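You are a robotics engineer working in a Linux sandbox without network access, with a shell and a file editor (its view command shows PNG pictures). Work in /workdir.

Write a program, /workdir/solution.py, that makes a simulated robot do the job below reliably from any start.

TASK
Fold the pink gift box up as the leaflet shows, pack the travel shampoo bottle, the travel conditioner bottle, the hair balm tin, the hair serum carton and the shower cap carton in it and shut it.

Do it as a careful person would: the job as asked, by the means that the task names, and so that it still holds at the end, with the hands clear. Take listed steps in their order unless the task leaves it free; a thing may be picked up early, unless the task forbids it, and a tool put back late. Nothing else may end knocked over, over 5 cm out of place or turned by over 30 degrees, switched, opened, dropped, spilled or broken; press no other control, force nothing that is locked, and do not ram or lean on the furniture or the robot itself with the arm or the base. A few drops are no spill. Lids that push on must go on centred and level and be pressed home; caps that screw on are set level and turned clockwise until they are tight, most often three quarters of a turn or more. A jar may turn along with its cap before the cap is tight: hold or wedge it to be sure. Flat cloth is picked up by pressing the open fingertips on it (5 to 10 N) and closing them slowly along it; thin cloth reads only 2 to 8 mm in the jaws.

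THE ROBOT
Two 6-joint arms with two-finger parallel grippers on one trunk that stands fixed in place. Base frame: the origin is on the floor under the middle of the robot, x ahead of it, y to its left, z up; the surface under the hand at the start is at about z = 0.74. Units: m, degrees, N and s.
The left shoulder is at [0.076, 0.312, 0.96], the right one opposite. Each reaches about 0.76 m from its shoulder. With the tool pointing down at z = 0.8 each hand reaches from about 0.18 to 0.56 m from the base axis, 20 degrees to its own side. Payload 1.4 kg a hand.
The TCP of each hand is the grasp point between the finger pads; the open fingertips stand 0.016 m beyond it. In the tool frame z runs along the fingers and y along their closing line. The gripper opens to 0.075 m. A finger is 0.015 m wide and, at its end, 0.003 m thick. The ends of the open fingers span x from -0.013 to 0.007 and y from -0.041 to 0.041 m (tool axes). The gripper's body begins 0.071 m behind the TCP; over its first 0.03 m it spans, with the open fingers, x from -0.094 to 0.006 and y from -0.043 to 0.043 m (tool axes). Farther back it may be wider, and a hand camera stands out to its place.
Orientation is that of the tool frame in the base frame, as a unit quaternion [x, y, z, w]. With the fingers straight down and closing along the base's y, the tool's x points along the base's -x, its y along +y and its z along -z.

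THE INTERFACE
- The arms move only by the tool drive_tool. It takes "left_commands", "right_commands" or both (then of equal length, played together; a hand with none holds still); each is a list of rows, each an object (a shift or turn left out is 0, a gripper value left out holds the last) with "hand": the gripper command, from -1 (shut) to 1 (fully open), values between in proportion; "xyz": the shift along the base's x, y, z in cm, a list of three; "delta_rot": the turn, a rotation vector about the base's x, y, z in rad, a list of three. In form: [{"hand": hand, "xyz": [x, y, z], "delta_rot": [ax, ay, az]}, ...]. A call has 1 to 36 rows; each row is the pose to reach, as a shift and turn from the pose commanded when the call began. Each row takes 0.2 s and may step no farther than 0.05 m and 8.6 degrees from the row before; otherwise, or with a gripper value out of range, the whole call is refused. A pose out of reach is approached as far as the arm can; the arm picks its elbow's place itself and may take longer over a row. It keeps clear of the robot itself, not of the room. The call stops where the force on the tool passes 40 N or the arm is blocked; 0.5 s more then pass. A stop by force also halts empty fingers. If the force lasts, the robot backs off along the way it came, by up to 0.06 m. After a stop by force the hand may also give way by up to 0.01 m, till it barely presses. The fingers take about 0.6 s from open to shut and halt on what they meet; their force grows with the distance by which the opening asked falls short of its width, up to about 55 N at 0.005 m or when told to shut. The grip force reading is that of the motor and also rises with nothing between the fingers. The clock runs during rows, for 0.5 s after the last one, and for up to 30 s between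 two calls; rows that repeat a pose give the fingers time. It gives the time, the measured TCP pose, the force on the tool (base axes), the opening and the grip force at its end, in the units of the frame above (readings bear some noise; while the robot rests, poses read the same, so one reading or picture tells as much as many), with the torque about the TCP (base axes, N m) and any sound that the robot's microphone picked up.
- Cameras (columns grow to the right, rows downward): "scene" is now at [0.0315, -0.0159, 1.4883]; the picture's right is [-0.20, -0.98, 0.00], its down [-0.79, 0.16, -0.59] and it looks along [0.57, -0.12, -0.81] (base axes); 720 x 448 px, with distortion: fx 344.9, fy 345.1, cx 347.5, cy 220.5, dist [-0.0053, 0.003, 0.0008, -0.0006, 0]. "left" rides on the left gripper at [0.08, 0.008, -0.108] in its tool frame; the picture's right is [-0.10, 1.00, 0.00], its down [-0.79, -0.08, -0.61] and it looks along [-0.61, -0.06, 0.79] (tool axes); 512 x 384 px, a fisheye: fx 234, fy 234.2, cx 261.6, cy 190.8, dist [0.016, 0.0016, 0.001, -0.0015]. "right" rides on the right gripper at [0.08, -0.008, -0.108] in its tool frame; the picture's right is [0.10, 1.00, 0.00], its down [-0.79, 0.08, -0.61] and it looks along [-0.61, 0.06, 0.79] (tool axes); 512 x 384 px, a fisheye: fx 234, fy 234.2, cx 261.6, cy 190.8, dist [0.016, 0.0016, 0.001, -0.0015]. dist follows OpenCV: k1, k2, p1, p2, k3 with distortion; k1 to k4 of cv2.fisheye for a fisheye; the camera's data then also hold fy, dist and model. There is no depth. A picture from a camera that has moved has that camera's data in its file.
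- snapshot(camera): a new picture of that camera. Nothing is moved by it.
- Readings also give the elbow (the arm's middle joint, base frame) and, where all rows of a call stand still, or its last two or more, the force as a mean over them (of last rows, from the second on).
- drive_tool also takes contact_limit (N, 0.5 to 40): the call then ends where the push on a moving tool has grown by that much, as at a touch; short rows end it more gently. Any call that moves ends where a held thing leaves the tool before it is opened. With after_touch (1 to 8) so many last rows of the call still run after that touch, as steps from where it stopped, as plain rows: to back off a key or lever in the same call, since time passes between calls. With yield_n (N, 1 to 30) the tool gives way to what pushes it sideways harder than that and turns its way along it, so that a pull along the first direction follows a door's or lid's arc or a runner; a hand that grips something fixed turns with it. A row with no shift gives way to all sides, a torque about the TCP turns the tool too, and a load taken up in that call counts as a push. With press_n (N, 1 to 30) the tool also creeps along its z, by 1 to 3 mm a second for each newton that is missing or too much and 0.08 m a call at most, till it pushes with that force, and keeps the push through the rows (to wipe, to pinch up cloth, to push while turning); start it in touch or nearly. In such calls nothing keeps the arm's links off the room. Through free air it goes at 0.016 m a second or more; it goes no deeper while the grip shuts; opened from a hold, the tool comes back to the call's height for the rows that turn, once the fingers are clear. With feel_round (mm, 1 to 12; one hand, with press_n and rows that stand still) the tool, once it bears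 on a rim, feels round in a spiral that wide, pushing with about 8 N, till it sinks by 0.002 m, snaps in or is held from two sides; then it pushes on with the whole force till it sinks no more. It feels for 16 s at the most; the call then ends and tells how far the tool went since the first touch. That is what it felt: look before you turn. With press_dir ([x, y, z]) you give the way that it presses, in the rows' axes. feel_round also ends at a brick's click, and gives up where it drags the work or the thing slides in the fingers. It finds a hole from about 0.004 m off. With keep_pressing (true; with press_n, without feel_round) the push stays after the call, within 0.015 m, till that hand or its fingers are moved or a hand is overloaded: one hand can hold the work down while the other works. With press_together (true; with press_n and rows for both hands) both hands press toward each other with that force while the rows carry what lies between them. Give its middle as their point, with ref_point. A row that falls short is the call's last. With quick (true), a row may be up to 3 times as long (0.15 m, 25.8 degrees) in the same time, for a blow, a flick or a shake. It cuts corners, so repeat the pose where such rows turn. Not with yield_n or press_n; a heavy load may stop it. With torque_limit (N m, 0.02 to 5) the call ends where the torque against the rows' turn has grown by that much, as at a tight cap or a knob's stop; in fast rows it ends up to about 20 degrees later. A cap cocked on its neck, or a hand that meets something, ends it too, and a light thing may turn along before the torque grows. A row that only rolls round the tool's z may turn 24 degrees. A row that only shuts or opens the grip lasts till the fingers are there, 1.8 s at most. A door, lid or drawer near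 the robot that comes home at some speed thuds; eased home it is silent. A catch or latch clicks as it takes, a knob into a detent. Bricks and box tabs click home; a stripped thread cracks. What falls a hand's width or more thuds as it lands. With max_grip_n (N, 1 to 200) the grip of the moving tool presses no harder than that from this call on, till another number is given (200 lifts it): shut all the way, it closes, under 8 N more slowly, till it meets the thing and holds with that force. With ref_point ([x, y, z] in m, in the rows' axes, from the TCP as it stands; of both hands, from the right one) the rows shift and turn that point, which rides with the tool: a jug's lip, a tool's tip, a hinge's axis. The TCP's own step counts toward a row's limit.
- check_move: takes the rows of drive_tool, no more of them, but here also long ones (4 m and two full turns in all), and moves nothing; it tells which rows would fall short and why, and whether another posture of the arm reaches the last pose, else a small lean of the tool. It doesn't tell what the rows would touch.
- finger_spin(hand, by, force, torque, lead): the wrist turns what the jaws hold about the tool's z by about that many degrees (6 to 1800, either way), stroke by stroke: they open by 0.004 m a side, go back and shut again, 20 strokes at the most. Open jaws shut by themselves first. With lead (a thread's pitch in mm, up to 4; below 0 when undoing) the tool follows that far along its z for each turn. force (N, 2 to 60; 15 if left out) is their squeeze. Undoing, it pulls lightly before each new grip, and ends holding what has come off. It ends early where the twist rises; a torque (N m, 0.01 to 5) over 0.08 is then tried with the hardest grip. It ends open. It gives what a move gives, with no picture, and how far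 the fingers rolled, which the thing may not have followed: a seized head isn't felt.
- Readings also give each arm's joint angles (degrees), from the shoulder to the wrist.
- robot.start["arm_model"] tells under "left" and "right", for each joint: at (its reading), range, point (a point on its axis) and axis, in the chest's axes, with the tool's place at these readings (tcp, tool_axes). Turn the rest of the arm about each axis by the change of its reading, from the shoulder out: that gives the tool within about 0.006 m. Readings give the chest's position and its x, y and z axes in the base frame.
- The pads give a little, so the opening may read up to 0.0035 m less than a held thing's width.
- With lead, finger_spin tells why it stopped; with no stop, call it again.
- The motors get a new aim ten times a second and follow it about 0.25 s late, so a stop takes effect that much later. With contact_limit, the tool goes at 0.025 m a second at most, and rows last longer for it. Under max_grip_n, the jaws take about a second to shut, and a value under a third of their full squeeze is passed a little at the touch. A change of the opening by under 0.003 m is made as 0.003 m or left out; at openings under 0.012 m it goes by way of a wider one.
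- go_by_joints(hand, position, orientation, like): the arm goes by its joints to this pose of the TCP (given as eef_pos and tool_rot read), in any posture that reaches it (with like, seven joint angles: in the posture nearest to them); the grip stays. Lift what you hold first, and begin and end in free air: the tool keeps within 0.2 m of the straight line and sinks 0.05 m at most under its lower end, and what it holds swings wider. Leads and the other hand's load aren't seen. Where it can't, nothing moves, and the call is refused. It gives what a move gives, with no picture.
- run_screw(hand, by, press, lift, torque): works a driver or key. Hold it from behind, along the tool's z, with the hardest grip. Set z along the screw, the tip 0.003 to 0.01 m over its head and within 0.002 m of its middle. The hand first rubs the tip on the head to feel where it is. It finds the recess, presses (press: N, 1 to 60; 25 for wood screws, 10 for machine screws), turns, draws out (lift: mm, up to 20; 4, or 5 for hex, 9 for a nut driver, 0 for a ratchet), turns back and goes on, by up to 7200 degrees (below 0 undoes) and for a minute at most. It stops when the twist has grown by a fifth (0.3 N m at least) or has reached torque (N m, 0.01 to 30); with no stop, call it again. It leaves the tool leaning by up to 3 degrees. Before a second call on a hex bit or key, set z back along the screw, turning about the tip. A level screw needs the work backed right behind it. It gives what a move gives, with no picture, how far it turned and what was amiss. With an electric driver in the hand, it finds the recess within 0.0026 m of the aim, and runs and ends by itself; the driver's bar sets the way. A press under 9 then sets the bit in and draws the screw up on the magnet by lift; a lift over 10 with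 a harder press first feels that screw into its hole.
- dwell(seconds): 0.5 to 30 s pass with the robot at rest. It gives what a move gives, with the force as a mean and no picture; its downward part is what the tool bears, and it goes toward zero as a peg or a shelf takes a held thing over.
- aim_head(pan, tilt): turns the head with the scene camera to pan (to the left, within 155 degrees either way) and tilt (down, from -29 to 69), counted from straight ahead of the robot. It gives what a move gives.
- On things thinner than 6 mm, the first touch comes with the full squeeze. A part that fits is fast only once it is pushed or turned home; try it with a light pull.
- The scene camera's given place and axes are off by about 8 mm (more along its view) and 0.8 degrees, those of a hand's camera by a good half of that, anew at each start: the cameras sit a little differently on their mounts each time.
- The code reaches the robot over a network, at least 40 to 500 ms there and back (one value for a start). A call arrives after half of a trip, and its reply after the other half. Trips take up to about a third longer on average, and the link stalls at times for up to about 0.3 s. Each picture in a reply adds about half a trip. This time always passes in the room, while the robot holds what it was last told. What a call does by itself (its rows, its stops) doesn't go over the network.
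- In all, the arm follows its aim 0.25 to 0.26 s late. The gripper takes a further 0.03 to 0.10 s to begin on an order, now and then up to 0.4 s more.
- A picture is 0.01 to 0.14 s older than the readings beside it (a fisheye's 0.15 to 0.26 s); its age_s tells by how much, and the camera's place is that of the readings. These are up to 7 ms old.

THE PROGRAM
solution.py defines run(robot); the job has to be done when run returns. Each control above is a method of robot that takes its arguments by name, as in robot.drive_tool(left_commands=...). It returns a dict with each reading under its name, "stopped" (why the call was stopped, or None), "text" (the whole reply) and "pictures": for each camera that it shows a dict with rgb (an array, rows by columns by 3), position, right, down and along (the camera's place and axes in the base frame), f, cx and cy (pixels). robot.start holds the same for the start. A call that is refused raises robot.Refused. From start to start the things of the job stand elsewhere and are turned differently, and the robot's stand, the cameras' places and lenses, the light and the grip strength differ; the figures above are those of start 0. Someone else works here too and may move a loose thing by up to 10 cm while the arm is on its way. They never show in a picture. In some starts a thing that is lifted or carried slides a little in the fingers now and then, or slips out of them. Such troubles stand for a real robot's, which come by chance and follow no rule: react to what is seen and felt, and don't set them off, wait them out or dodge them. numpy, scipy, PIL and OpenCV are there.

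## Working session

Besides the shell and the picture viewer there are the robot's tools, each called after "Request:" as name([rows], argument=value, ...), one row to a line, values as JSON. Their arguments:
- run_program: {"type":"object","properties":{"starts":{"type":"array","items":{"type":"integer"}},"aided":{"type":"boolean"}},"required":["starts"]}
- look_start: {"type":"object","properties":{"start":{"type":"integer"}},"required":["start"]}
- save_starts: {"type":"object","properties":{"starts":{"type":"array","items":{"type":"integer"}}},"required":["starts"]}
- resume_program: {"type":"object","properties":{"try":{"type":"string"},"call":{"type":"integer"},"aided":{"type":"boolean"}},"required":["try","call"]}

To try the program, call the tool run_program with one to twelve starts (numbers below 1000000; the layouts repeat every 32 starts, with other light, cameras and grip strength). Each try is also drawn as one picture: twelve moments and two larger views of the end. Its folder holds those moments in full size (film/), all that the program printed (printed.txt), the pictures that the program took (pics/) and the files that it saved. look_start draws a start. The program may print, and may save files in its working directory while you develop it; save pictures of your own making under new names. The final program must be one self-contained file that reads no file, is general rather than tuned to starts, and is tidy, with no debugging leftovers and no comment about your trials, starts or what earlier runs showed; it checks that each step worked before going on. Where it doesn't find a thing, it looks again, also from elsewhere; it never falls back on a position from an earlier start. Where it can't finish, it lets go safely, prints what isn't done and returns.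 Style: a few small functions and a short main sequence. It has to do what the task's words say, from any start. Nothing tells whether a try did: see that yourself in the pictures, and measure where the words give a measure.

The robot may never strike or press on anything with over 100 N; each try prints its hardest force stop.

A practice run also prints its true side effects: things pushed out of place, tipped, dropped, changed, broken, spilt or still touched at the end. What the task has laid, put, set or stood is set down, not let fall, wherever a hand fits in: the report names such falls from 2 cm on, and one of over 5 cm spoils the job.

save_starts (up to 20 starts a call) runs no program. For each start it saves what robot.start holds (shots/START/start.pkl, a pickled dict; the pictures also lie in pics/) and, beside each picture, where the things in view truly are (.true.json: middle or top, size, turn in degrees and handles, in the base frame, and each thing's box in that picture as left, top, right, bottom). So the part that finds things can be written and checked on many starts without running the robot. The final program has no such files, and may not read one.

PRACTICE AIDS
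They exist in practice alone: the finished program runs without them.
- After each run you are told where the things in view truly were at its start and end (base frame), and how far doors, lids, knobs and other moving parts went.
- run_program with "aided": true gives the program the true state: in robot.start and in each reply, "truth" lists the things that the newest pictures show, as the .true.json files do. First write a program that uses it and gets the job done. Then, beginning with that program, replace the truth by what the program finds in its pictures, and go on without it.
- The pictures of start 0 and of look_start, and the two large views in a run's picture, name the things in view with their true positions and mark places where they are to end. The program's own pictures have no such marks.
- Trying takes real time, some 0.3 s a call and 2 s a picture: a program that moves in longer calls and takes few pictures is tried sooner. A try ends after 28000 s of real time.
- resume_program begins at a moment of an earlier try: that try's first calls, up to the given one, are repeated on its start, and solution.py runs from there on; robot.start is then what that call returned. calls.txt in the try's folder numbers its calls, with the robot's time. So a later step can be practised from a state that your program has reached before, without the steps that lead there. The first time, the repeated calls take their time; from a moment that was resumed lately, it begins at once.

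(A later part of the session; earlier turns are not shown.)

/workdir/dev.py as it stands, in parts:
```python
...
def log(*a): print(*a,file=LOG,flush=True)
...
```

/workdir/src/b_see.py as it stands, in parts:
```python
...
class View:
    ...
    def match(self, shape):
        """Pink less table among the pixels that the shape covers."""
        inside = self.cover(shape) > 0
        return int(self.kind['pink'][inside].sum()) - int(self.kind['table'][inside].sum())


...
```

Request:
run_program(starts=[0,1,2,3,4,5,6,7], aided=true)

```text
start 0: the program ran to its end; ended at 600 s after 333 calls; force stops 0; side effects: none; picture: runs/068_start0/film.png
truly, at the start (base frame, m): pink gift box middle [0.461, -0.174, 0.741], turned 164.0 degrees; travel shampoo bottle middle [0.52, 0.21, 0.75], turned -56.0 degrees; pink gift box inside top [0.461, -0.176, 0.743], turned 164.0 degrees; travel conditioner bottle middle [0.324, 0.156, 0.75], turned 165.0 degrees; hair balm tin middle [0.475, 0.343, 0.75], turned 72.0 degrees; hair serum carton middle [0.641, 0.108, 0.75], turned 29.0 degrees; shower cap carton middle [0.51, 0.11, 0.749], turned -103.0 degrees; pink gift box right side middle [0.35, -0.141, 0.741], turned to 0.0 degrees (shut 90.0, open 0.0); pink gift box right front ear middle [0.381, -0.034, 0.741], turned to -0.0 degrees (shut 90.0, open 0.0); pink gift box right back ear middle [0.319, -0.248, 0.741], turned to 0.0 degrees (shut 90.0, open 0.0); pink gift box front wall middle [0.492, -0.067, 0.741], turned to -0.0 degrees (shut 90.0, open 0.0); pink gift box wall top middle [0.5, -0.04, 0.741], turned to -0.0 degrees (shut 90.0, open 0.0); pink gift box inner wall middle [0.508, -0.014, 0.741], turned to 0.0 degrees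 (shut 90.0, open 0.0); pink gift box back wall middle [0.43, -0.281, 0.741], turned to -0.0 degrees (shut 90.0, open 0.0); pink gift box right lid wing middle [0.298, -0.356, 0.741], turned to 0.0 degrees (shut 90.0, open 0.0); pink gift box left side middle [0.573, -0.207, 0.741], turned to 0.0 degrees (shut 90.0, open 0.0)
truly, at the end (base frame, m): pink gift box middle [0.386, -0.116, 0.741], turned 174.0 degrees; travel shampoo bottle middle [0.52, 0.21, 0.75], turned -56.0 degrees; pink gift box inside top [0.386, -0.118, 0.743], turned 174.0 degrees; travel conditioner bottle middle [0.295, 0.24, 0.75], turned 89.0 degrees; hair balm tin middle [0.475, 0.343, 0.75], turned 72.0 degrees; hair serum carton middle [0.434, 0.186, 0.75], turned -90.0 degrees; shower cap carton middle [0.367, 0.178, 0.749], turned -90.0 degrees; pink gift box lid flap middle [0.35, -0.433, 0.742], turned to 0.1 degrees (shut 90.0, open 0.0); pink gift box right lid wing middle [0.256, -0.324, 0.742], turned to 1.3 degrees (shut 90.0, open 0.0); pink gift box lid middle [0.362, -0.332, 0.742], turned to -0.1 degrees (shut 90.0, open 0.0); red switch cap middle [0.45, -0.585, 0.747], turned -90.0 degrees; blue switch cap middle [0.42, -0.65, 0.747], turned -90.0 degrees; pink gift box right back ear middle [0.279, -0.216, 0.766], turned to -1.7 degrees (shut 90.0, open 0.0); pink gift box left lid wing middle [0.467, -0.347, 0.742], turned to 0.5 degrees (shut 90.0, open 0.0); pink gift box back wall middle [0.374, -0.227, 0.742], turned to 0.1 degrees (shut 90.0, open 0.0); hairdryer fan motor middle [0.525, -0.665, 0.772], turned -90.0 degrees
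truly, parts that move: pink gift box right side turns from 90 (shut) to 0 (open) degrees: 0 at the start, -0.2 to 142.3 on the way, 82.8 at the end; pink gift box right front ear turns from 90 (shut) to 0 (open) degrees: -0 at the start, -16.8 to 163.6 on the way, 92.1 at the end; pink gift box right back ear turns from 90 (shut) to 0 (open) degrees: 0 at the start, -16.8 to 0.4 on the way, -1.7 at the end; pink gift box front wall turns from 90 (shut) to 0 (open) degrees: -0 at the start, -0.2 to 90.9 on the way, 24.7 at the end; pink gift box wall top turns from 90 (shut) to 0 (open) degrees: -0 at the start, -4.8 to 97.2 on the way, 24.5 at the end; pink gift box inner wall turns from 90 (shut) to 0 (open) degrees: 0 at the start, 0 to 110.7 on the way, 41.6 at the end; pink gift box back wall turns from 90 (shut) to 0 (open) degrees: -0 at the start, -0.2 to 12.1 on the way, 0.1 at the end; pink gift box right lid wing turns from 90 (shut) to 0 (open) degrees: 0 at the start, 0 to 1.4 on the way, 1.3 at the end
Stopped: four tries to fold the front wall failed. Not done: fold the front wall, fold the near back ear, fold the far back ear, raise the back wall, fold the far wing, fold the near wing, fold the flap, crease the far wing, crease the near wing, set the box down, pack the items, shut the lid

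start 1: the program ran to its end; ended at 942 s after 468 calls; force stops 1, the hardest at 40 N; side effects: travel conditioner is still touched; picture: runs/068_start1/film.png
truly, at the start (base frame, m): pink gift box middle [0.458, -0.279, 0.741], turned 165.0 degrees; travel shampoo bottle middle [0.366, 0.044, 0.75], turned 57.0 degrees; pink gift box inside top [0.458, -0.281, 0.743], turned 165.0 degrees; travel conditioner bottle middle [0.658, 0.142, 0.75], turned 110.0 degrees; hair balm tin middle [0.549, 0.246, 0.75], turned -28.0 degrees; hair serum carton middle [0.619, -0.045, 0.75], turned 175.0 degrees; shower cap carton middle [0.524, 0.043, 0.749], turned 123.0 degrees; pink gift box right front ear middle [0.375, -0.141, 0.741], turned to -0.0 degrees (shut 90.0, open 0.0); pink gift box right side middle [0.346, -0.25, 0.741], turned to 0.0 degrees (shut 90.0, open 0.0); pink gift box front wall middle [0.487, -0.172, 0.741], turned to -0.0 degrees (shut 90.0, open 0.0); pink gift box wall top middle [0.494, -0.145, 0.741], turned to -0.0 degrees (shut 90.0, open 0.0); pink gift box right back ear middle [0.318, -0.357, 0.741], turned to 0.0 degrees (shut 90.0, open 0.0); pink gift box inner wall middle [0.501, -0.118, 0.741], turned to -0.0 degrees (shut 90.0, open 0.0); pink gift box back wall middle [0.43, -0.387, 0.741], turned to -0.0 degrees (shut 90.0, open 0.0); pink gift box left front ear middle [0.599, -0.2, 0.741], turned to -0.0 degrees (shut 90.0, open 0.0); pink gift box right lid wing middle [0.299, -0.466, 0.741], turned to 0.0 degrees (shut 90.0, open 0.0)
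truly, at the end (base frame, m): pink gift box middle [0.455, 0.031, 0.741], turned 180.0 degrees; travel shampoo bottle middle [0.435, -0.013, 0.755], turned 125.0 degrees; pink gift box inside top [0.455, 0.029, 0.743], turned 180.0 degrees; travel conditioner bottle middle [0.475, -0.007, 0.753], turned 125.0 degrees; hair balm tin middle [0.391, -0.026, 0.753], turned -34.0 degrees; hair serum carton middle [0.488, 0.078, 0.753], turned -178.0 degrees; shower cap carton middle [0.407, 0.073, 0.752], turned -163.0 degrees; pink gift box left side middle [0.547, 0.031, 0.766], turned to 88.8 degrees (shut 90.0, open 0.0); pink gift box inner wall middle [0.455, 0.111, 0.767], turned to 95.1 degrees (shut 90.0, open 0.0); pink gift box wall top middle [0.455, 0.115, 0.791], turned to 84.0 degrees (shut 90.0, open 0.0); pink gift box front wall middle [0.455, 0.118, 0.766], turned to 89.4 degrees (shut 90.0, open 0.0); pink gift box left back ear middle [0.52, -0.053, 0.766], turned to 88.5 degrees (shut 90.0, open 0.0); pink gift box right side middle [0.363, 0.031, 0.766], turned to 88.9 degrees (shut 90.0, open 0.0); pink gift box back wall middle [0.455, -0.074, 0.757], turned to 40.1 degrees (shut 90.0, open 0.0); pink gift box right back ear middle [0.391, -0.053, 0.766], turned to 88.0 degrees (shut 90.0, open 0.0); pink gift box lid middle [0.455, -0.135, 0.843], turned to 18.6 degrees (shut 90.0, open 0.0)
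truly, parts that move: pink gift box right front ear turns from 90 (shut) to 0 (open) degrees: -0 at the start, -17.6 to 164.3 on the way, 89.6 at the end; pink gift box right side turns from 90 (shut) to 0 (open) degrees: 0 at the start, -0.2 to 142.6 on the way, 88.9 at the end; pink gift box front wall turns from 90 (shut) to 0 (open) degrees: -0 at the start, -0.1 to 91 on the way, 89.4 at the end; pink gift box wall top turns from 90 (shut) to 0 (open) degrees: -0 at the start, -0 to 96.9 on the way, 84 at the end; pink gift box right back ear turns from 90 (shut) to 0 (open) degrees: 0 at the start, -17.5 to 167.4 on the way, 88 at the end; pink gift box inner wall turns from 90 (shut) to 0 (open) degrees: -0 at the start, -0 to 109.5 on the way, 95.1 at the end; pink gift box back wall turns from 90 (shut) to 0 (open) degrees: -0 at the start, -0.2 to 90.6 on the way, 40.1 at the end; pink gift box left front ear turns from 90 (shut) to 0 (open) degrees: -0 at the start, -12.2 to 165.7 on the way, 89.8 at the end
Stopped: the box could not be taken by its front. Not done: shut the lid

start 2: the program ran to its end; ended at 993 s after 478 calls; force stops 1, the hardest at 40 N; side effects: care box is still touched; picture: runs/068_start2/film.png
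truly, at the start (base frame, m): pink gift box middle [0.405, -0.216, 0.741], turned -142.0 degrees; travel shampoo bottle middle [0.409, 0.049, 0.75], turned -15.0 degrees; pink gift box inside top [0.406, -0.217, 0.743], turned -142.0 degrees; travel conditioner bottle middle [0.402, 0.155, 0.75], turned -165.0 degrees; hair balm tin middle [0.522, 0.046, 0.75], turned 54.0 degrees; hair serum carton middle [0.623, -0.026, 0.75], turned 170.0 degrees; shower cap carton middle [0.55, 0.176, 0.749], turned 145.0 degrees; pink gift box wall top middle [0.319, -0.106, 0.741], turned to -0.0 degrees (shut 90.0, open 0.0); pink gift box front wall middle [0.336, -0.128, 0.741], turned to -0.0 degrees (shut 90.0, open 0.0); pink gift box inner wall middle [0.302, -0.084, 0.741], turned to 0.0 degrees (shut 90.0, open 0.0); pink gift box right front ear middle [0.244, -0.199, 0.741], turned to -0.0 degrees (shut 90.0, open 0.0); pink gift box left front ear middle [0.427, -0.055, 0.741], turned to -0.0 degrees (shut 90.0, open 0.0); pink gift box right side middle [0.313, -0.287, 0.741], turned to 0.0 degrees (shut 90.0, open 0.0); pink gift box left side middle [0.496, -0.144, 0.741], turned to 0.0 degrees (shut 90.0, open 0.0); pink gift box back wall middle [0.473, -0.303, 0.741], turned to -0.0 degrees (shut 90.0, open 0.0); pink gift box right back ear middle [0.382, -0.374, 0.741], turned to 0.0 degrees (shut 90.0, open 0.0)
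truly, at the end (base frame, m): pink gift box middle [0.445, 0.034, 0.741], turned -173.0 degrees; travel shampoo bottle middle [0.439, 0.019, 0.761], turned 23.0 degrees; pink gift box inside top [0.445, 0.032, 0.743], turned -173.0 degrees; travel conditioner bottle middle [0.452, 0.057, 0.753], turned -166.0 degrees; hair balm tin middle [0.441, -0.028, 0.753], turned 9.0 degrees; hair serum carton middle [0.47, 0.094, 0.753], turned -166.0 degrees; shower cap carton middle [0.382, 0.061, 0.763], turned -173.0 degrees; pink gift box left side middle [0.536, 0.046, 0.766], turned to 88.7 degrees (shut 90.0, open 0.0); pink gift box left back ear middle [0.52, -0.041, 0.767], turned to 87.7 degrees (shut 90.0, open 0.0); pink gift box back wall middle [0.458, -0.07, 0.758], turned to 41.5 degrees (shut 90.0, open 0.0); pink gift box inner wall middle [0.435, 0.113, 0.767], turned to 97.4 degrees (shut 90.0, open 0.0); pink gift box front wall middle [0.434, 0.12, 0.766], turned to 89.5 degrees (shut 90.0, open 0.0); pink gift box wall top middle [0.434, 0.117, 0.791], turned to 81.7 degrees (shut 90.0, open 0.0); pink gift box right back ear middle [0.392, -0.057, 0.767], turned to 90.0 degrees (shut 90.0, open 0.0); pink gift box right side middle [0.354, 0.022, 0.766], turned to 88.7 degrees (shut 90.0, open 0.0); pink gift box left lid wing middle [0.556, -0.103, 0.856], turned to 71.6 degrees (shut 90.0, open 0.0)
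truly, parts that move: pink gift box wall top turns from 90 (shut) to 0 (open) degrees: -0 at the start, -0.2 to 95.7 on the way, 81.7 at the end; pink gift box front wall turns from 90 (shut) to 0 (open) degrees: -0 at the start, -0.1 to 91 on the way, 89.5 at the end; pink gift box inner wall turns from 90 (shut) to 0 (open) degrees: 0 at the start, 0 to 109 on the way, 97.4 at the end; pink gift box right front ear turns from 90 (shut) to 0 (open) degrees: -0 at the start, -17.4 to 162.1 on the way, 89.9 at the end; pink gift box left front ear turns from 90 (shut) to 0 (open) degrees: -0 at the start, -13.2 to 171.2 on the way, 89.9 at the end; pink gift box right side turns from 90 (shut) to 0 (open) degrees: 0 at the start, -0.1 to 142.5 on the way, 88.7 at the end; pink gift box left side turns from 90 (shut) to 0 (open) degrees: 0 at the start, 0 to 142.5 on the way, 88.7 at the end; pink gift box back wall turns from 90 (shut) to 0 (open) degrees: -0 at the start, -0.1 to 90.6 on the way, 41.5 at the end
Stopped: the box could not be taken by its front. Not done: shut the lid

start 3: the program ran to its end; ended at 1052 s after 456 calls; force stops 3, the hardest at 40 N; side effects: travel conditioner is still touched; travel shampoo bottle was let fall 4 cm into its place; picture: runs/068_start3/film.png
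truly, at the start (base frame, m): pink gift box middle [0.466, -0.191, 0.741], turned -169.0 degrees; travel shampoo bottle middle [0.433, 0.159, 0.75], turned -39.0 degrees; pink gift box inside top [0.467, -0.192, 0.743], turned -169.0 degrees; travel conditioner bottle middle [0.256, 0.093, 0.75], turned -95.0 degrees; hair balm tin middle [0.319, 0.217, 0.75], turned -7.0 degrees; hair serum carton middle [0.606, 0.055, 0.75], turned -70.0 degrees; shower cap carton middle [0.56, 0.261, 0.749], turned 174.0 degrees; pink gift box right front ear middle [0.331, -0.103, 0.741], turned to -0.0 degrees (shut 90.0, open 0.0); pink gift box right side middle [0.352, -0.213, 0.741], turned to 0.0 degrees (shut 90.0, open 0.0); pink gift box front wall middle [0.445, -0.082, 0.741], turned to -0.0 degrees (shut 90.0, open 0.0); pink gift box wall top middle [0.439, -0.054, 0.741], turned to -0.0 degrees (shut 90.0, open 0.0); pink gift box inner wall middle [0.434, -0.027, 0.741], turned to -0.0 degrees (shut 90.0, open 0.0); pink gift box right back ear middle [0.374, -0.322, 0.741], turned to 0.0 degrees (shut 90.0, open 0.0); pink gift box left front ear middle [0.558, -0.058, 0.741], turned to -0.0 degrees (shut 90.0, open 0.0); pink gift box back wall middle [0.488, -0.3, 0.741], turned to -0.0 degrees (shut 90.0, open 0.0); pink gift box left side middle [0.58, -0.168, 0.741], turned to 0.0 degrees (shut 90.0, open 0.0)
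truly, at the end (base frame, m): pink gift box middle [0.448, 0.027, 0.741], turned -179.0 degrees; travel shampoo bottle middle [0.476, -0.027, 0.753], turned -6.0 degrees; pink gift box inside top [0.448, 0.025, 0.743], turned -179.0 degrees; travel conditioner bottle middle [0.49, 0.008, 0.753], turned -6.0 degrees; hair balm tin middle [0.399, -0.013, 0.753], turned 13.0 degrees; hair serum carton middle [0.482, 0.076, 0.753], turned 2.0 degrees; shower cap carton middle [0.393, 0.064, 0.752], turned -164.0 degrees; pink gift box left side middle [0.54, 0.029, 0.766], turned to 88.8 degrees (shut 90.0, open 0.0); pink gift box left back ear middle [0.514, -0.056, 0.766], turned to 87.3 degrees (shut 90.0, open 0.0); pink gift box back wall middle [0.45, -0.079, 0.758], turned to 41.1 degrees (shut 90.0, open 0.0); pink gift box inner wall middle [0.446, 0.106, 0.767], turned to 97.3 degrees (shut 90.0, open 0.0); pink gift box wall top middle [0.446, 0.11, 0.791], turned to 81.7 degrees (shut 90.0, open 0.0); pink gift box front wall middle [0.446, 0.113, 0.766], turned to 89.5 degrees (shut 90.0, open 0.0); pink gift box right back ear middle [0.385, -0.057, 0.766], turned to 93.1 degrees (shut 90.0, open 0.0); pink gift box right side middle [0.356, 0.024, 0.766], turned to 88.7 degrees (shut 90.0, open 0.0); pink gift box left lid wing middle [0.537, -0.123, 0.856], turned to 94.2 degrees (shut 90.0, open 0.0)
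truly, parts that move: pink gift box right front ear turns from 90 (shut) to 0 (open) degrees: -0 at the start, -16.8 to 162.1 on the way, 89.9 at the end; pink gift box right side turns from 90 (shut) to 0 (open) degrees: 0 at the start, -0.1 to 142.3 on the way, 88.7 at the end; pink gift box front wall turns from 90 (shut) to 0 (open) degrees: -0 at the start, -0 to 90.9 on the way, 89.5 at the end; pink gift box wall top turns from 90 (shut) to 0 (open) degrees: -0 at the start, -0.2 to 97.1 on the way, 81.7 at the end; pink gift box inner wall turns from 90 (shut) to 0 (open) degrees: -0 at the start, -0 to 108.8 on the way, 97.3 at the end; pink gift box right back ear turns from 90 (shut) to 0 (open) degrees: 0 at the start, -16.7 to 170.4 on the way, 93.1 at the end; pink gift box left front ear turns from 90 (shut) to 0 (open) degrees: -0 at the start, -11.4 to 170.9 on the way, 89.6 at the end; pink gift box back wall turns from 90 (shut) to 0 (open) degrees: -0 at the start, -1.8 to 90.5 on the way, 41.1 at the end
Stopped: the box could not be taken by its front. Not done: shut the lid

start 4: the program ran to its end; ended at 910 s after 494 calls; force stops 1, the hardest at 40 N; side effects: care box is still touched; picture: runs/068_start4/film.png
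truly, at the start (base frame, m): pink gift box middle [0.412, -0.222, 0.741], turned 160.0 degrees; travel shampoo bottle middle [0.323, 0.179, 0.75], turned -129.0 degrees; pink gift box inside top [0.412, -0.223, 0.743], turned 160.0 degrees; travel conditioner bottle middle [0.485, 0.041, 0.75], turned -62.0 degrees; hair balm tin middle [0.426, 0.2, 0.75], turned 29.0 degrees; hair serum carton middle [0.587, 0.077, 0.75], turned -118.0 degrees; shower cap carton middle [0.589, 0.204, 0.749], turned -88.0 degrees; pink gift box right side middle [0.303, -0.181, 0.741], turned to 0.0 degrees (shut 90.0, open 0.0); pink gift box right front ear middle [0.343, -0.076, 0.741], turned to -0.0 degrees (shut 90.0, open 0.0); pink gift box front wall middle [0.451, -0.117, 0.741], turned to -0.0 degrees (shut 90.0, open 0.0); pink gift box wall top middle [0.461, -0.091, 0.741], turned to -0.0 degrees (shut 90.0, open 0.0); pink gift box right back ear middle [0.265, -0.285, 0.741], turned to 0.0 degrees (shut 90.0, open 0.0); pink gift box back wall middle [0.373, -0.326, 0.741], turned to -0.0 degrees (shut 90.0, open 0.0); pink gift box inner wall middle [0.47, -0.065, 0.741], turned to 0.0 degrees (shut 90.0, open 0.0); pink gift box left side middle [0.521, -0.262, 0.741], turned to 0.0 degrees (shut 90.0, open 0.0); pink gift box left front ear middle [0.56, -0.157, 0.741], turned to -0.0 degrees (shut 90.0, open 0.0)
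truly, at the end (base frame, m): pink gift box middle [0.443, 0.025, 0.741], turned -175.0 degrees; travel shampoo bottle middle [0.4, 0.005, 0.761], turned -177.0 degrees; pink gift box inside top [0.443, 0.023, 0.743], turned -175.0 degrees; travel conditioner bottle middle [0.442, 0.042, 0.753], turned -176.0 degrees; hair balm tin middle [0.389, -0.031, 0.768], turned 22.0 degrees; hair serum carton middle [0.47, 0.075, 0.753], turned -176.0 degrees; shower cap carton middle [0.381, 0.056, 0.765], turned -178.0 degrees; pink gift box left side middle [0.534, 0.033, 0.766], turned to 88.6 degrees (shut 90.0, open 0.0); pink gift box left back ear middle [0.514, -0.053, 0.767], turned to 87.7 degrees (shut 90.0, open 0.0); pink gift box inner wall middle [0.436, 0.105, 0.768], turned to 99.2 degrees (shut 90.0, open 0.0); pink gift box front wall middle [0.435, 0.112, 0.766], turned to 89.5 degrees (shut 90.0, open 0.0); pink gift box back wall middle [0.451, -0.079, 0.758], turned to 41.8 degrees (shut 90.0, open 0.0); pink gift box wall top middle [0.435, 0.108, 0.791], turned to 79.9 degrees (shut 90.0, open 0.0); pink gift box right back ear middle [0.385, -0.062, 0.767], turned to 92.5 degrees (shut 90.0, open 0.0); pink gift box right side middle [0.351, 0.017, 0.766], turned to 88.6 degrees (shut 90.0, open 0.0); pink gift box left lid wing middle [0.541, -0.117, 0.857], turned to 92.6 degrees (shut 90.0, open 0.0)
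truly, parts that move: pink gift box right side turns from 90 (shut) to 0 (open) degrees: 0 at the start, -0.1 to 142.8 on the way, 88.6 at the end; pink gift box right front ear turns from 90 (shut) to 0 (open) degrees: -0 at the start, -13.7 to 163.2 on the way, 89.9 at the end; pink gift box front wall turns from 90 (shut) to 0 (open) degrees: -0 at the start, -0 to 90.8 on the way, 89.5 at the end; pink gift box wall top turns from 90 (shut) to 0 (open) degrees: -0 at the start, -0.2 to 97.8 on the way, 79.9 at the end; pink gift box right back ear turns from 90 (shut) to 0 (open) degrees: 0 at the start, -14 to 168.1 on the way, 92.5 at the end; pink gift box back wall turns from 90 (shut) to 0 (open) degrees: -0 at the start, -0.1 to 90.6 on the way, 41.8 at the end; pink gift box inner wall turns from 90 (shut) to 0 (open) degrees: 0 at the start, 0 to 108.2 on the way, 99.2 at the end; pink gift box left side turns from 90 (shut) to 0 (open) degrees: 0 at the start, 0 to 142 on the way, 88.6 at the end
Stopped: the box could not be taken by its front. Not done: shut the lid

start 5: the program ran to its end; ended at 902 s after 439 calls; force stops 0; side effects: hair serum carton was let fall 4 cm into its place; picture: runs/068_start5/film.png
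truly, at the start (base frame, m): pink gift box middle [0.428, -0.12, 0.741], turned 155.0 degrees; travel shampoo bottle middle [0.525, 0.15, 0.75], turned 101.0 degrees; pink gift box inside top [0.427, -0.121, 0.743], turned 155.0 degrees; travel conditioner bottle middle [0.281, 0.181, 0.75], turned 168.0 degrees; hair balm tin middle [0.596, 0.313, 0.75], turned -132.0 degrees; hair serum carton middle [0.614, 0.111, 0.75], turned 29.0 degrees; shower cap carton middle [0.422, 0.267, 0.749], turned -170.0 degrees; pink gift box right side middle [0.323, -0.07, 0.741], turned to 0.0 degrees (shut 90.0, open 0.0); pink gift box right back ear middle [0.275, -0.17, 0.741], turned to 0.0 degrees (shut 90.0, open 0.0); pink gift box right front ear middle [0.371, 0.032, 0.741], turned to -0.0 degrees (shut 90.0, open 0.0); pink gift box back wall middle [0.38, -0.22, 0.741], turned to -0.0 degrees (shut 90.0, open 0.0); pink gift box front wall middle [0.475, -0.019, 0.741], turned to -0.0 degrees (shut 90.0, open 0.0); pink gift box wall top middle [0.487, 0.006, 0.741], turned to -0.0 degrees (shut 90.0, open 0.0); pink gift box inner wall middle [0.499, 0.031, 0.741], turned to -0.0 degrees (shut 90.0, open 0.0); pink gift box right lid wing middle [0.237, -0.273, 0.741], turned to 0.0 degrees (shut 90.0, open 0.0); pink gift box left side middle [0.532, -0.17, 0.741], turned to 0.0 degrees (shut 90.0, open 0.0)
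truly, at the end (base frame, m): pink gift box middle [0.4, -0.041, 0.741], turned 173.0 degrees; travel shampoo bottle middle [0.38, -0.045, 0.753], turned 171.0 degrees; pink gift box inside top [0.399, -0.043, 0.743], turned 173.0 degrees; travel conditioner bottle middle [0.401, -0.01, 0.761], turned 170.0 degrees; hair balm tin middle [0.579, 0.316, 0.765], turned -93.0 degrees; hair serum carton middle [0.411, 0.013, 0.753], turned -8.0 degrees; shower cap carton middle [0.342, 0.002, 0.772], turned 173.0 degrees; pink gift box lid flap middle [0.363, -0.341, 0.79], turned to 64.8 degrees (shut 90.0, open 0.0); blue switch cap middle [0.42, -0.6, 0.747], turned -90.0 degrees; red switch cap middle [0.45, -0.535, 0.747], turned -90.0 degrees; pink gift box right lid wing middle [0.282, -0.245, 0.776], turned to 75.0 degrees (shut 90.0, open 0.0); pink gift box lid middle [0.373, -0.256, 0.757], turned to 5.7 degrees (shut 90.0, open 0.0); hairdryer fan motor middle [0.525, -0.615, 0.772], turned -90.0 degrees; pink gift box left lid wing middle [0.459, -0.266, 0.777], turned to 92.7 degrees (shut 90.0, open 0.0); teal hairdryer housing middle [0.424, -0.761, 0.767], turned -86.0 degrees; copper heater coil middle [0.575, -0.535, 0.774], turned -90.0 degrees
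truly, parts that move: pink gift box right side turns from 90 (shut) to 0 (open) degrees: 0 at the start, -0.1 to 143.1 on the way, 89.8 at the end; pink gift box right back ear turns from 90 (shut) to 0 (open) degrees: 0 at the start, -19 to 166 on the way, 92.3 at the end; pink gift box right front ear turns from 90 (shut) to 0 (open) degrees: -0 at the start, -19.1 to 164.9 on the way, 89.6 at the end; pink gift box back wall turns from 90 (shut) to 0 (open) degrees: -0 at the start, -0.1 to 90.5 on the way, 3.4 at the end; pink gift box front wall turns from 90 (shut) to 0 (open) degrees: -0 at the start, -0 to 91 on the way, 89.5 at the end; pink gift box wall top turns from 90 (shut) to 0 (open) degrees: -0 at the start, -0 to 96.5 on the way, 80.6 at the end; pink gift box inner wall turns from 90 (shut) to 0 (open) degrees: -0 at the start, -0 to 108.8 on the way, 98.5 at the end; pink gift box right lid wing turns from 90 (shut) to 0 (open) degrees: 0 at the start, 0 to 141.4 on the way, 75 at the end
Stopped: four tries to pack the items failed. Not done: pack the items, shut the lid

start 6: the program ran to its end; ended at 969 s after 429 calls; force stops 0; side effects: none; picture: runs/068_start6/film.png
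truly, at the start (base frame, m): pink gift box middle [0.472, -0.173, 0.741], turned 157.0 degrees; travel shampoo bottle middle [0.316, 0.091, 0.75], turned -132.0 degrees; pink gift box inside top [0.471, -0.175, 0.743], turned 157.0 degrees; travel conditioner bottle middle [0.451, 0.174, 0.75], turned 110.0 degrees; hair balm tin middle [0.561, 0.075, 0.75], turned -35.0 degrees; hair serum carton middle [0.532, 0.241, 0.75], turned -124.0 degrees; shower cap carton middle [0.342, 0.203, 0.749], turned 4.0 degrees; pink gift box right side middle [0.365, -0.127, 0.741], turned to 0.0 degrees (shut 90.0, open 0.0); pink gift box right front ear middle [0.41, -0.024, 0.741], turned to -0.0 degrees (shut 90.0, open 0.0); pink gift box right back ear middle [0.321, -0.229, 0.741], turned to 0.0 degrees (shut 90.0, open 0.0); pink gift box front wall middle [0.516, -0.071, 0.741], turned to -0.0 degrees (shut 90.0, open 0.0); pink gift box back wall middle [0.428, -0.275, 0.741], turned to -0.0 degrees (shut 90.0, open 0.0); pink gift box wall top middle [0.527, -0.046, 0.741], turned to -0.0 degrees (shut 90.0, open 0.0); pink gift box inner wall middle [0.538, -0.02, 0.741], turned to 0.0 degrees (shut 90.0, open 0.0); pink gift box right lid wing middle [0.287, -0.334, 0.741], turned to 0.0 degrees (shut 90.0, open 0.0); pink gift box lid middle [0.386, -0.373, 0.741], turned to 0.0 degrees (shut 90.0, open 0.0)
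truly, at the end (base frame, m): pink gift box middle [0.408, -0.034, 0.741], turned 175.0 degrees; travel shampoo bottle middle [0.391, -0.042, 0.753], turned -5.0 degrees; pink gift box inside top [0.408, -0.036, 0.743], turned 175.0 degrees; travel conditioner bottle middle [0.431, -0.01, 0.767], turned -172.0 degrees; hair balm tin middle [0.357, -0.067, 0.767], turned -83.0 degrees; hair serum carton middle [0.464, 0.023, 0.771], turned 175.0 degrees; shower cap carton middle [0.368, 0.006, 0.752], turned -4.0 degrees; pink gift box lid flap middle [0.381, -0.334, 0.791], turned to 65.3 degrees (shut 90.0, open 0.0); red switch cap middle [0.45, -0.585, 0.747], turned -90.0 degrees; blue switch cap middle [0.42, -0.65, 0.747], turned -90.0 degrees; pink gift box right lid wing middle [0.299, -0.241, 0.777], turned to 80.6 degrees (shut 90.0, open 0.0); pink gift box lid middle [0.388, -0.249, 0.758], turned to 5.8 degrees (shut 90.0, open 0.0); hairdryer fan motor middle [0.525, -0.665, 0.772], turned -90.0 degrees; pink gift box left lid wing middle [0.473, -0.257, 0.778], turned to 95.6 degrees (shut 90.0, open 0.0); copper heater coil middle [0.575, -0.585, 0.774], turned -90.0 degrees; teal hairdryer housing middle [0.424, -0.811, 0.767], turned -86.0 degrees
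truly, parts that move: pink gift box right side turns from 90 (shut) to 0 (open) degrees: 0 at the start, -0.1 to 143.2 on the way, 89.4 at the end; pink gift box right front ear turns from 90 (shut) to 0 (open) degrees: -0 at the start, -19.2 to 165.7 on the way, 89.6 at the end; pink gift box right back ear turns from 90 (shut) to 0 (open) degrees: 0 at the start, -19.1 to 167.5 on the way, 93.2 at the end; pink gift box front wall turns from 90 (shut) to 0 (open) degrees: -0 at the start, -0.2 to 91 on the way, 89.5 at the end; pink gift box back wall turns from 90 (shut) to 0 (open) degrees: -0 at the start, -0.4 to 90.6 on the way, 3.8 at the end; pink gift box wall top turns from 90 (shut) to 0 (open) degrees: -0 at the start, -0 to 97.9 on the way, 80.5 at the end; pink gift box inner wall turns from 90 (shut) to 0 (open) degrees: 0 at the start, 0 to 109.1 on the way, 98.6 at the end; pink gift box right lid wing turns from 90 (shut) to 0 (open) degrees: 0 at the start, 0 to 145.9 on the way, 80.6 at the end
Stopped: four tries to pack the items failed. Not done: pack the items, shut the lid

start 7: the program ran to its end; ended at 494 s after 260 calls; force stops 0; side effects: care box front is still touched; care box inner is still touched; care box flap is still touched; picture: runs/068_start7/film.png
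truly, at the start (base frame, m): pink gift box middle [0.495, -0.25, 0.741], turned -155.0 degrees; travel shampoo bottle middle [0.565, 0.136, 0.75], turned -31.0 degrees; pink gift box inside top [0.496, -0.252, 0.743], turned -155.0 degrees; travel conditioner bottle middle [0.616, 0.243, 0.75], turned -167.0 degrees; hair balm tin middle [0.43, 0.162, 0.75], turned 21.0 degrees; hair serum carton middle [0.682, 0.062, 0.75], turned 117.0 degrees; shower cap carton middle [0.575, -0.006, 0.749], turned 136.0 degrees; pink gift box right front ear middle [0.342, -0.198, 0.741], turned to -0.0 degrees (shut 90.0, open 0.0); pink gift box inner wall middle [0.424, -0.099, 0.741], turned to -0.0 degrees (shut 90.0, open 0.0); pink gift box wall top middle [0.436, -0.124, 0.741], turned to -0.0 degrees (shut 90.0, open 0.0); pink gift box front wall middle [0.448, -0.149, 0.741], turned to -0.0 degrees (shut 90.0, open 0.0); pink gift box right side middle [0.39, -0.299, 0.741], turned to 0.0 degrees (shut 90.0, open 0.0); pink gift box left front ear middle [0.552, -0.099, 0.741], turned to -0.0 degrees (shut 90.0, open 0.0); pink gift box right back ear middle [0.437, -0.4, 0.741], turned to 0.0 degrees (shut 90.0, open 0.0); pink gift box left side middle [0.6, -0.201, 0.741], turned to 0.0 degrees (shut 90.0, open 0.0); pink gift box back wall middle [0.542, -0.351, 0.741], turned to -0.0 degrees (shut 90.0, open 0.0)
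truly, at the end (base frame, m): pink gift box middle [0.412, 0.041, 0.745], turned 62.0 degrees; travel shampoo bottle middle [0.378, 0.213, 0.75], turned -85.0 degrees; pink gift box inside top [0.41, 0.042, 0.747], turned 62.0 degrees; hair balm tin middle [0.295, 0.178, 0.75], turned -48.0 degrees; hair serum carton middle [0.682, 0.062, 0.75], turned 117.0 degrees; shower cap carton middle [0.295, 0.249, 0.749], turned 89.0 degrees; pink gift box right front ear middle [0.516, 0.057, 0.766], turned to 89.6 degrees (shut 90.0, open 0.0); pink gift box front wall middle [0.49, 0.0, 0.766], turned to 89.6 degrees (shut 90.0, open 0.0); pink gift box inner wall middle [0.484, 0.003, 0.767], turned to 98.5 degrees (shut 90.0, open 0.0); pink gift box wall top middle [0.488, 0.001, 0.791], turned to 82.1 degrees (shut 90.0, open 0.0); pink gift box right side middle [0.455, 0.122, 0.77], turned to 89.4 degrees (shut 90.0, open 0.0); pink gift box left front ear middle [0.458, -0.054, 0.767], turned to 89.6 degrees (shut 90.0, open 0.0); pink gift box left side middle [0.37, -0.041, 0.77], turned to 88.9 degrees (shut 90.0, open 0.0); pink gift box right back ear middle [0.37, 0.135, 0.773], turned to 93.8 degrees (shut 90.0, open 0.0); pink gift box back wall middle [0.316, 0.091, 0.761], turned to 27.0 degrees (shut 90.0, open 0.0); pink gift box left back ear middle [0.308, 0.023, 0.773], turned to 86.5 degrees (shut 90.0, open 0.0)
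truly, parts that move: pink gift box right front ear turns from 90 (shut) to 0 (open) degrees: -0 at the start, -13.2 to 160.1 on the way, 89.6 at the end; pink gift box inner wall turns from 90 (shut) to 0 (open) degrees: -0 at the start, -0 to 109.4 on the way, 98.5 at the end; pink gift box wall top turns from 90 (shut) to 0 (open) degrees: -0 at the start, -0.3 to 97.1 on the way, 82.1 at the end; pink gift box front wall turns from 90 (shut) to 0 (open) degrees: -0 at the start, -0 to 90.9 on the way, 89.6 at the end; pink gift box right side turns from 90 (shut) to 0 (open) degrees: 0 at the start, -0.1 to 142.5 on the way, 89.4 at the end; pink gift box left front ear turns from 90 (shut) to 0 (open) degrees: -0 at the start, -14.7 to 168.9 on the way, 89.6 at the end; pink gift box right back ear turns from 90 (shut) to 0 (open) degrees: 0 at the start, -13.5 to 168.5 on the way, 93.8 at the end; pink gift box left side turns from 90 (shut) to 0 (open) degrees: 0 at the start, 0 to 143.3 on the way, 88.9 at the end
Stopped: the box could not be taken by its front. Not done: fold the far wing, fold the near wing, fold the flap, crease the far wing, crease the near wing, set the box down, pack the items, shut the lid
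```

```bash
cd /workdir; cat > sm <<'E'
#!/usr/bin/env python3
"""./sm RUN: steps of each start, tersely"""
import sys,glob,re
for d in sorted(glob.glob(f'runs/{sys.argv[1]}*_start*'),key=lambda d:int(d.split('start')[1].split('_')[0])):
    out=[]; prev={}; k=None
    for l in open(d+'/log.txt'):
        if m:=re.match(r'== (\d+) ',l): k=m[1]; out.append(f'|{k}')
        elif l.startswith('== ->'):
            now=dict(re.findall(r'([A-Z]+)(-?\d+)',l[11:])); ch=[a+b for a,b in now.items() if abs(int(b)-int(prev.get(a,0)))>9 or (a in('RW','LW','FL') and abs(int(b)-int(prev.get(a,0)))>3)]; prev=now
            out.append(('' if 'True' in l else 'FAIL ')+' '.join(ch))
        elif l.startswith('== end'): out.append(' '.join(l.split()[1:6]))
        elif 'STOP' in l: out.append('S' if 'left the tool' not in l else 's')
        elif 'REFUSED' in l: out.append('R')
        elif 'out of reach' in l: out.append('o')
        elif 'CRASH' in l: out.append('CRASH')
    print(d.split('/')[1],re.sub(r' +',' ',' '.join(out)).replace(' |','|'))
E
chmod +x sm; ./sm 068
```

```text
068_start0 |0|1|2|3|4 FAIL LS14|4 LS81|5 RS83|6 LF93|7 RF92|8 s FAIL FW90 WT70 IW108|8 s FAIL LS69 FW51 WT28 IW50|8 s s FAIL FW27|8 FAIL end robot 600s real 1179s
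068_start1 |0|1|2|3|4 LS83|5 RS83|6 LF94|7 RF92|8 s FW89 WT87 IW92|9 RB93|10 LB89|11 BW40 LID12|12 LW66|13 RW65|14 S FL60|15 LW75|16|17|18 o|19 FAIL BW58 LID20 FL64|19 o end robot 942s real 1966s
068_start2 |0|1|2|3|4 FAIL LS12|4 LS84|5 RS83|6 LF95|7 RF93|8 s FW90 WT82 IW97|9 RB94|10 LB88|11 BW39|12 LW66|13 RW66|14 FL66|15 LW75|16 RW73|17 BW4|18|19 FAIL BW56 LID20|19 S end robot 993s real 1970s
068_start3 |0|1 s|2|3|4 LS84|5 RS83|6 LF96|7 RF92|8 s FW90 WT82 IW97|9 RB94|10 LB87|11 BW41 LID18|12 LW66|13 RW66|14 LID5 FL66|15 LW97|16 RW78|17 BW3|18 S|19 FAIL BW58 LID18|19 S S S S S S end robot 1051s real 2076s
068_start4 |0|1|2|3|4 LS83|5 RS83|6 LF94|7 RF92|8 s FAIL FW90 WT79 IW100|8|9 RB93|10 LB88|11 BW39|12 LW65|13 RW65|14 FL65|15 LW95|16 RW76|17 BW4|18 S|19 FAIL BW58 LID20|19 end robot 910s real 1975s
068_start5 |0|1|2|3|4 FAIL LS15|4 LS82|5 RS83|6 LF92|7 RF93|8 s FW90 WT82 IW97|9 RB92|10 LB89|11 BW41 LID20|12 LW65|13 RW66|14 LID5 FL65|15 LW93|16 RW75|17|18 FAIL|18 FAIL|18 FAIL|18 FAIL end robot 902s real 1808s
068_start6 |0|1|2|3|4 LS83|5 RS84|6 LF94|7 RF93|8 s FW90 WT81 IW98|9 RB93|10 LB89|11 BW40 LID20|12 LW66|13 RW66|14 LID6 FL66|15 LW96|16 RW81|17 BW4|18 FAIL|18 FAIL|18 FAIL|18 FAIL end robot 968s real 1975s
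068_start7 |0|1|2|3|4 LS84|5 RS83|6 LF94|7 RF91|8 FW90 WT82 IW97|9 RB94|10 LB87|11 BW43 LID106|12 end robot 494s real 1053s
```

View /workdir/runs/068_start3/film.png

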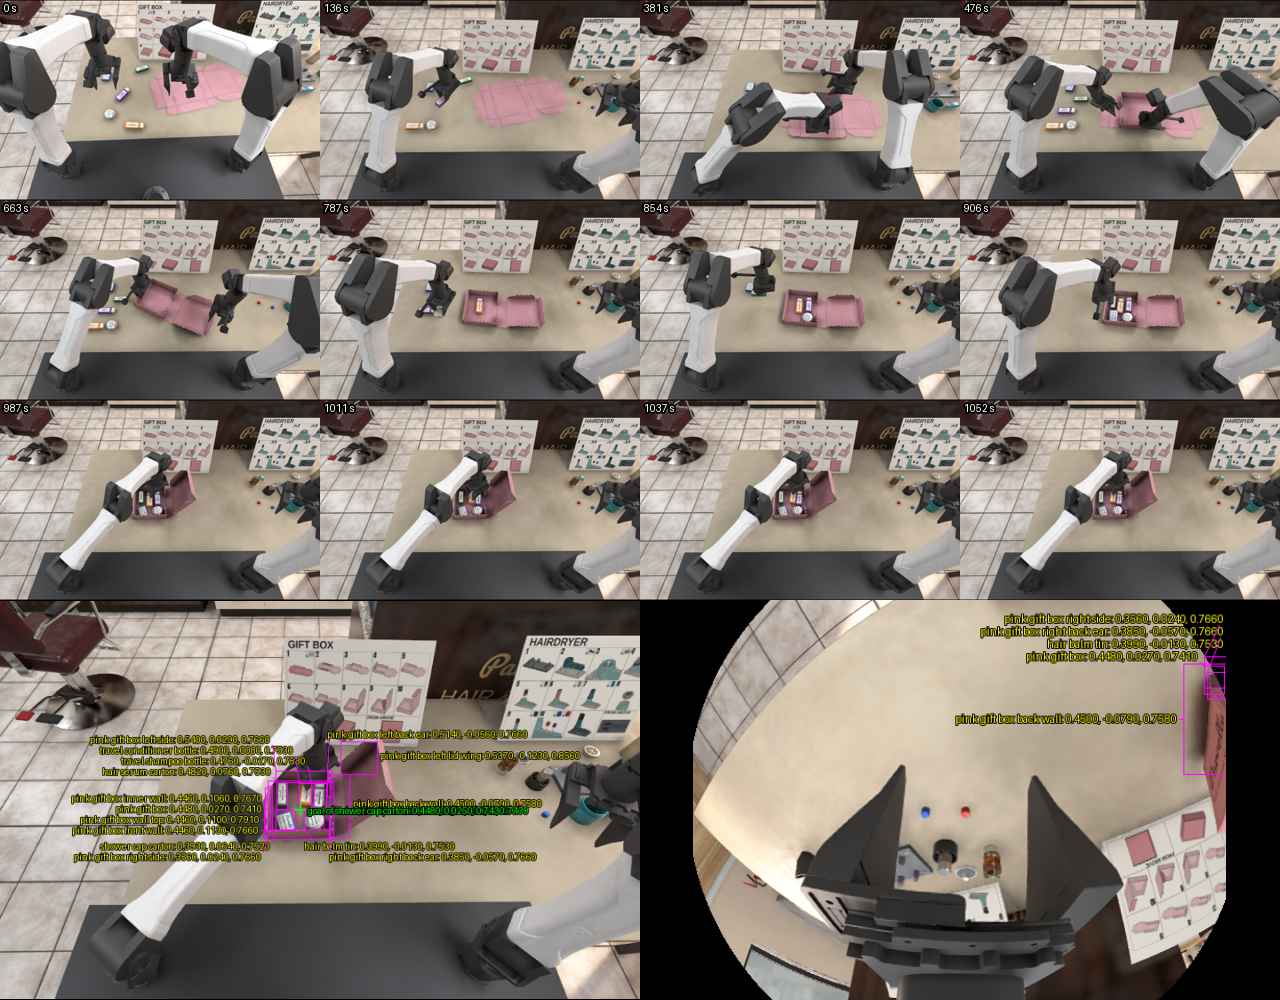

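```bash
cd /workdir; for s in 0 4 3; do ./lg 068 $s 8 | sed -n '/==/,/== ->/p' | awk '/== ->/{print; exit} /fold_f|press_|set_gr|settle/' | tail -n +4 | sed -E 's/r\[[^o]*o3//' | cut -c1-200; done; grep -h 'left the tool' runs/068_start3/log.txt | head -2
```

```text
218 fold_f1307 l[1 -7 -11]F[0 0 0]o26 | IW63 STOP stopped in row 1 (left hand): the held thing left the tool; the commanded pose i
219 fold_f1307 l[0 -7 -13]F[-2 -1 -5]o26 r[-1 -2 2]F[-1 5 -20]o2
220 settle640 l[0 -7 -13]F[-1 0 -2]o26
221 fold_f1309 l[0 -7 -11]F[-1 0 3]o9 | box[-9 -2 3 -1 1] IW111 WT69
222 fold_f1311 l[1 -4 -16]F[-1 1 -17]o8 | box[-10 -1 1 -1 0]
223 fold_f1312 l[0 -2 -14]F[1 2 4]o8
224 set_gr633 l[-5 2 -12]F[0 0 0]o30 | IW109
225 fold_f1314 l[0 2 -2]F[-1 0 1]o30
226 press_1327 l[-1 2 2]F[-2 1 -8]o0
227 press_1328 l[-1 3 0]F[1 -2 -17]o0
228 press_1329 l[-1 -1 -3]F[-4 3 0]o40
== -> False RS90 LS88 RF90 LF90 RB-4 FW90 WT70 IW108
214 fold_f1307 l[2 -9 -7]F[0 1 -5]o33 r[-1 -4 1]F[0 6 -23]o2 | IW50
215 settle640 l[2 -9 -7]F[0 1 -4]o33
216 fold_f1307 l[0 -8 -8]F[2 -3 -5]o26 | IW59
217 fold_f1309 l[1 -8 -5]F[0 -1 2]o8 | IW108 WT72 LF90 RF90 LS88
218 fold_f1311 l[1 -5 -10]F[1 -1 -18]o8
219 fold_f1312 l[1 -4 -8]F[-3 4 2]o8
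220 set_gr633 l[-2 -1 -6]F[-1 1 0]o29 | IW104 WT75
221 fold_f1314 l[-3 0 -4]F[-3 3 0]o29
222 press_1327 l[-2 8 -1]F[-2 0 -8]o0
223 press_1328 l[-2 7 -4]F[0 -1 -19]o0
224 press_1329 l[4 -2 0]F[1 -1 0]o40 | WT79 IW100
== -> False RS90 LS89 RF90 LF90 FW90 WT79 IW100
206 fold_f1307 l[0 -9 -4]F[0 1 -5]o33 r[0 0 1]F[-1 4 -20]o2 | IW47
207 settle640 l[0 -9 -5]F[0 0 -4]o33
208 fold_f1307 l[0 -9 -9]F[2 -3 -5]o30 | IW57
209 fold_f1309 l[1 -7 -6]F[-3 2 0]o9 | IW109 WT72 RF90 LF90 LS88
210 fold_f1311 l[-1 -6 -13]F[-3 1 -18]o9
211 fold_f1312 l[0 -3 -8]F[-3 4 2]o8
212 set_gr633 l[0 -1 -5]F[0 1 0]o30 | IW104 WT75
213 fold_f1314 l[-1 0 -3]F[-2 2 0]o30
214 press_1327 l[-2 1 1]F[-2 0 -5]o0 | WT82 IW97 heard: click, click
215 press_1328 l[-2 1 -3]F[-2 2 -15]o0
216 press_1329 l[-1 0 -2]F[-2 0 2]o40
== -> True RS90 LS89 RF90 LF90 RB-4 FW90 WT82 IW97
34 82s pick>grasp:909  l[0 1 0]a0F[-1 -1 0]o0 | orange[252 94 0 -97 0] STOP stopped in row 3 (left hand): the held thing left the tool; the commanded pose i
205 497s attempt>fold_front_wall:1307  l[0 -11 2]a3F[-1 -1 0]o33 | IW44 WT96 RF92 LF92 STOP stopped in row 2 (left hand): the held thing left the tool; the commanded pose i
```

```bash
cd /workdir; for s in 7 3; do ./lg 068 $s 11 | cut -c1-200; done; ./lg 068 4 15 17| cut -c1-200; ./lg 068 2 15 16| cut -c1-200
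```

```text
== 11 raise the back wall call 238 robot 448s
239 raise_1363 l[-4 4 -6]F[0 0 1]o8 r[0 -2 2]F[0 0 1]o0 | box[-5 12 22 0 11]
240 raise_1366 r[-4 8 1]F[1 -1 -1]o0
241 raise_1367 l[-6 6 -9]F[1 -2 -9]o8 r[-4 8 1]F[0 1 0]o0 | box[-4 12 1 0 0] LID6
242 raise_1368 r[3 1 4]F[0 1 0]o0 | LID40
243 raise_1370 r[2 0 11]F[0 5 -6]o0 | BW43 LID106
244 raise_1372 r[-2 2 1]F[2 -1 1]o0
 = locate err[5 -31 0] BW81/43 LID59/106
== -> True RS90 LS89 RF90 LF90 RB94 LB87 FW90 WT82 IW98 BW43 LID106
== 11 raise the back wall call 243 robot 570s
244 raise_1363 l[-3 5 -6]F[-1 1 1]o9 r[1 0 2]F[1 -2 0]o0 | box[6 8 22 -1 10] BW-2
245 raise_1366 r[-4 9 1]F[0 2 1]o0
246 raise_1367 l[-7 6 -10]F[4 -3 -7]o9 r[-3 8 1]F[0 1 1]o0 | box[5 8 1 -1 0] LID6
247 raise_1368 r[5 3 5]F[0 1 -2]o0 | LID35 BW74
248 raise_1370 r[7 10 10]F[0 4 -6]o0 | BW90 LID22 LB90
249 raise_1372 r[0 1 0]F[1 -2 0]o0 | BW41 LID18 LB87
 = locate err[-5 -3 0] BW41/41 LID18/18
== -> True RS90 LS89 RF90 LF90 RB94 LB87 FW90 WT82 IW98 BW41 LID18
== 15 crease the far wing call 316 robot 592s
318 crease1446 r[3 1 2]F[-1 0 -5]o2 | LW89
319 crease1450 r[2 -1 2]F[-2 3 -6]o2 | LW141
320 crease1451 r[7 -2 -1]F[-1 0 -22]o27 | LW172 LID0
321 crease1454 r[-2 0 -3]F[1 1 1]o40 | box[-8 -6 1 -2 0] LW95 LID3
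== -> True RS89 LS89 RF90 LF90 RB93 LB88 FW90 WT80 IW101 BW38 LID3 RW65 LW95 FL65
== 16 crease the near wing call 321 robot 608s
323 crease1446 r[-4 1 0]F[1 1 -3]o2 | box[-6 -5 1 -1 0] RW90
324 crease1450 r[-4 0 0]F[3 3 -3]o2 | box[-4 -4 1 0 0] RW142
325 crease1451 r[-20 -2 0]a5F[3 -2 -26]o28 | RW115 LID0
326 crease1454 r[0 -2 -1]F[0 -1 1]o40 | box[-1 -1 1 2 0] RW76 LID3
== -> True RS89 LS89 RF90 LF90 RB93 LB88 FW90 WT80 IW101 BW38 LID3 RW76 LW95 FL65
== 15 crease the far wing call 306 robot 655s
308 crease1446 r[5 0 -1]F[-1 1 -4]o2 | box[-5 -2 1 1 0] LW90
309 crease1450 r[2 -2 1]F[-1 3 -3]o2 | box[-7 -2 1 0 0] LW140
310 crease1451 r[19 -3 2]a5F[-3 1 -22]o28 | LW108 LID0
311 crease1454 r[-2 -1 -2]F[0 -1 0]o40 | box[-12 -2 1 -2 0] LW75 LID4
== -> True RS89 LS89 RF90 LF90 RB94 LB88 FW90 WT83 IW98 BW38 LID4 RW66 LW75 FL66
```

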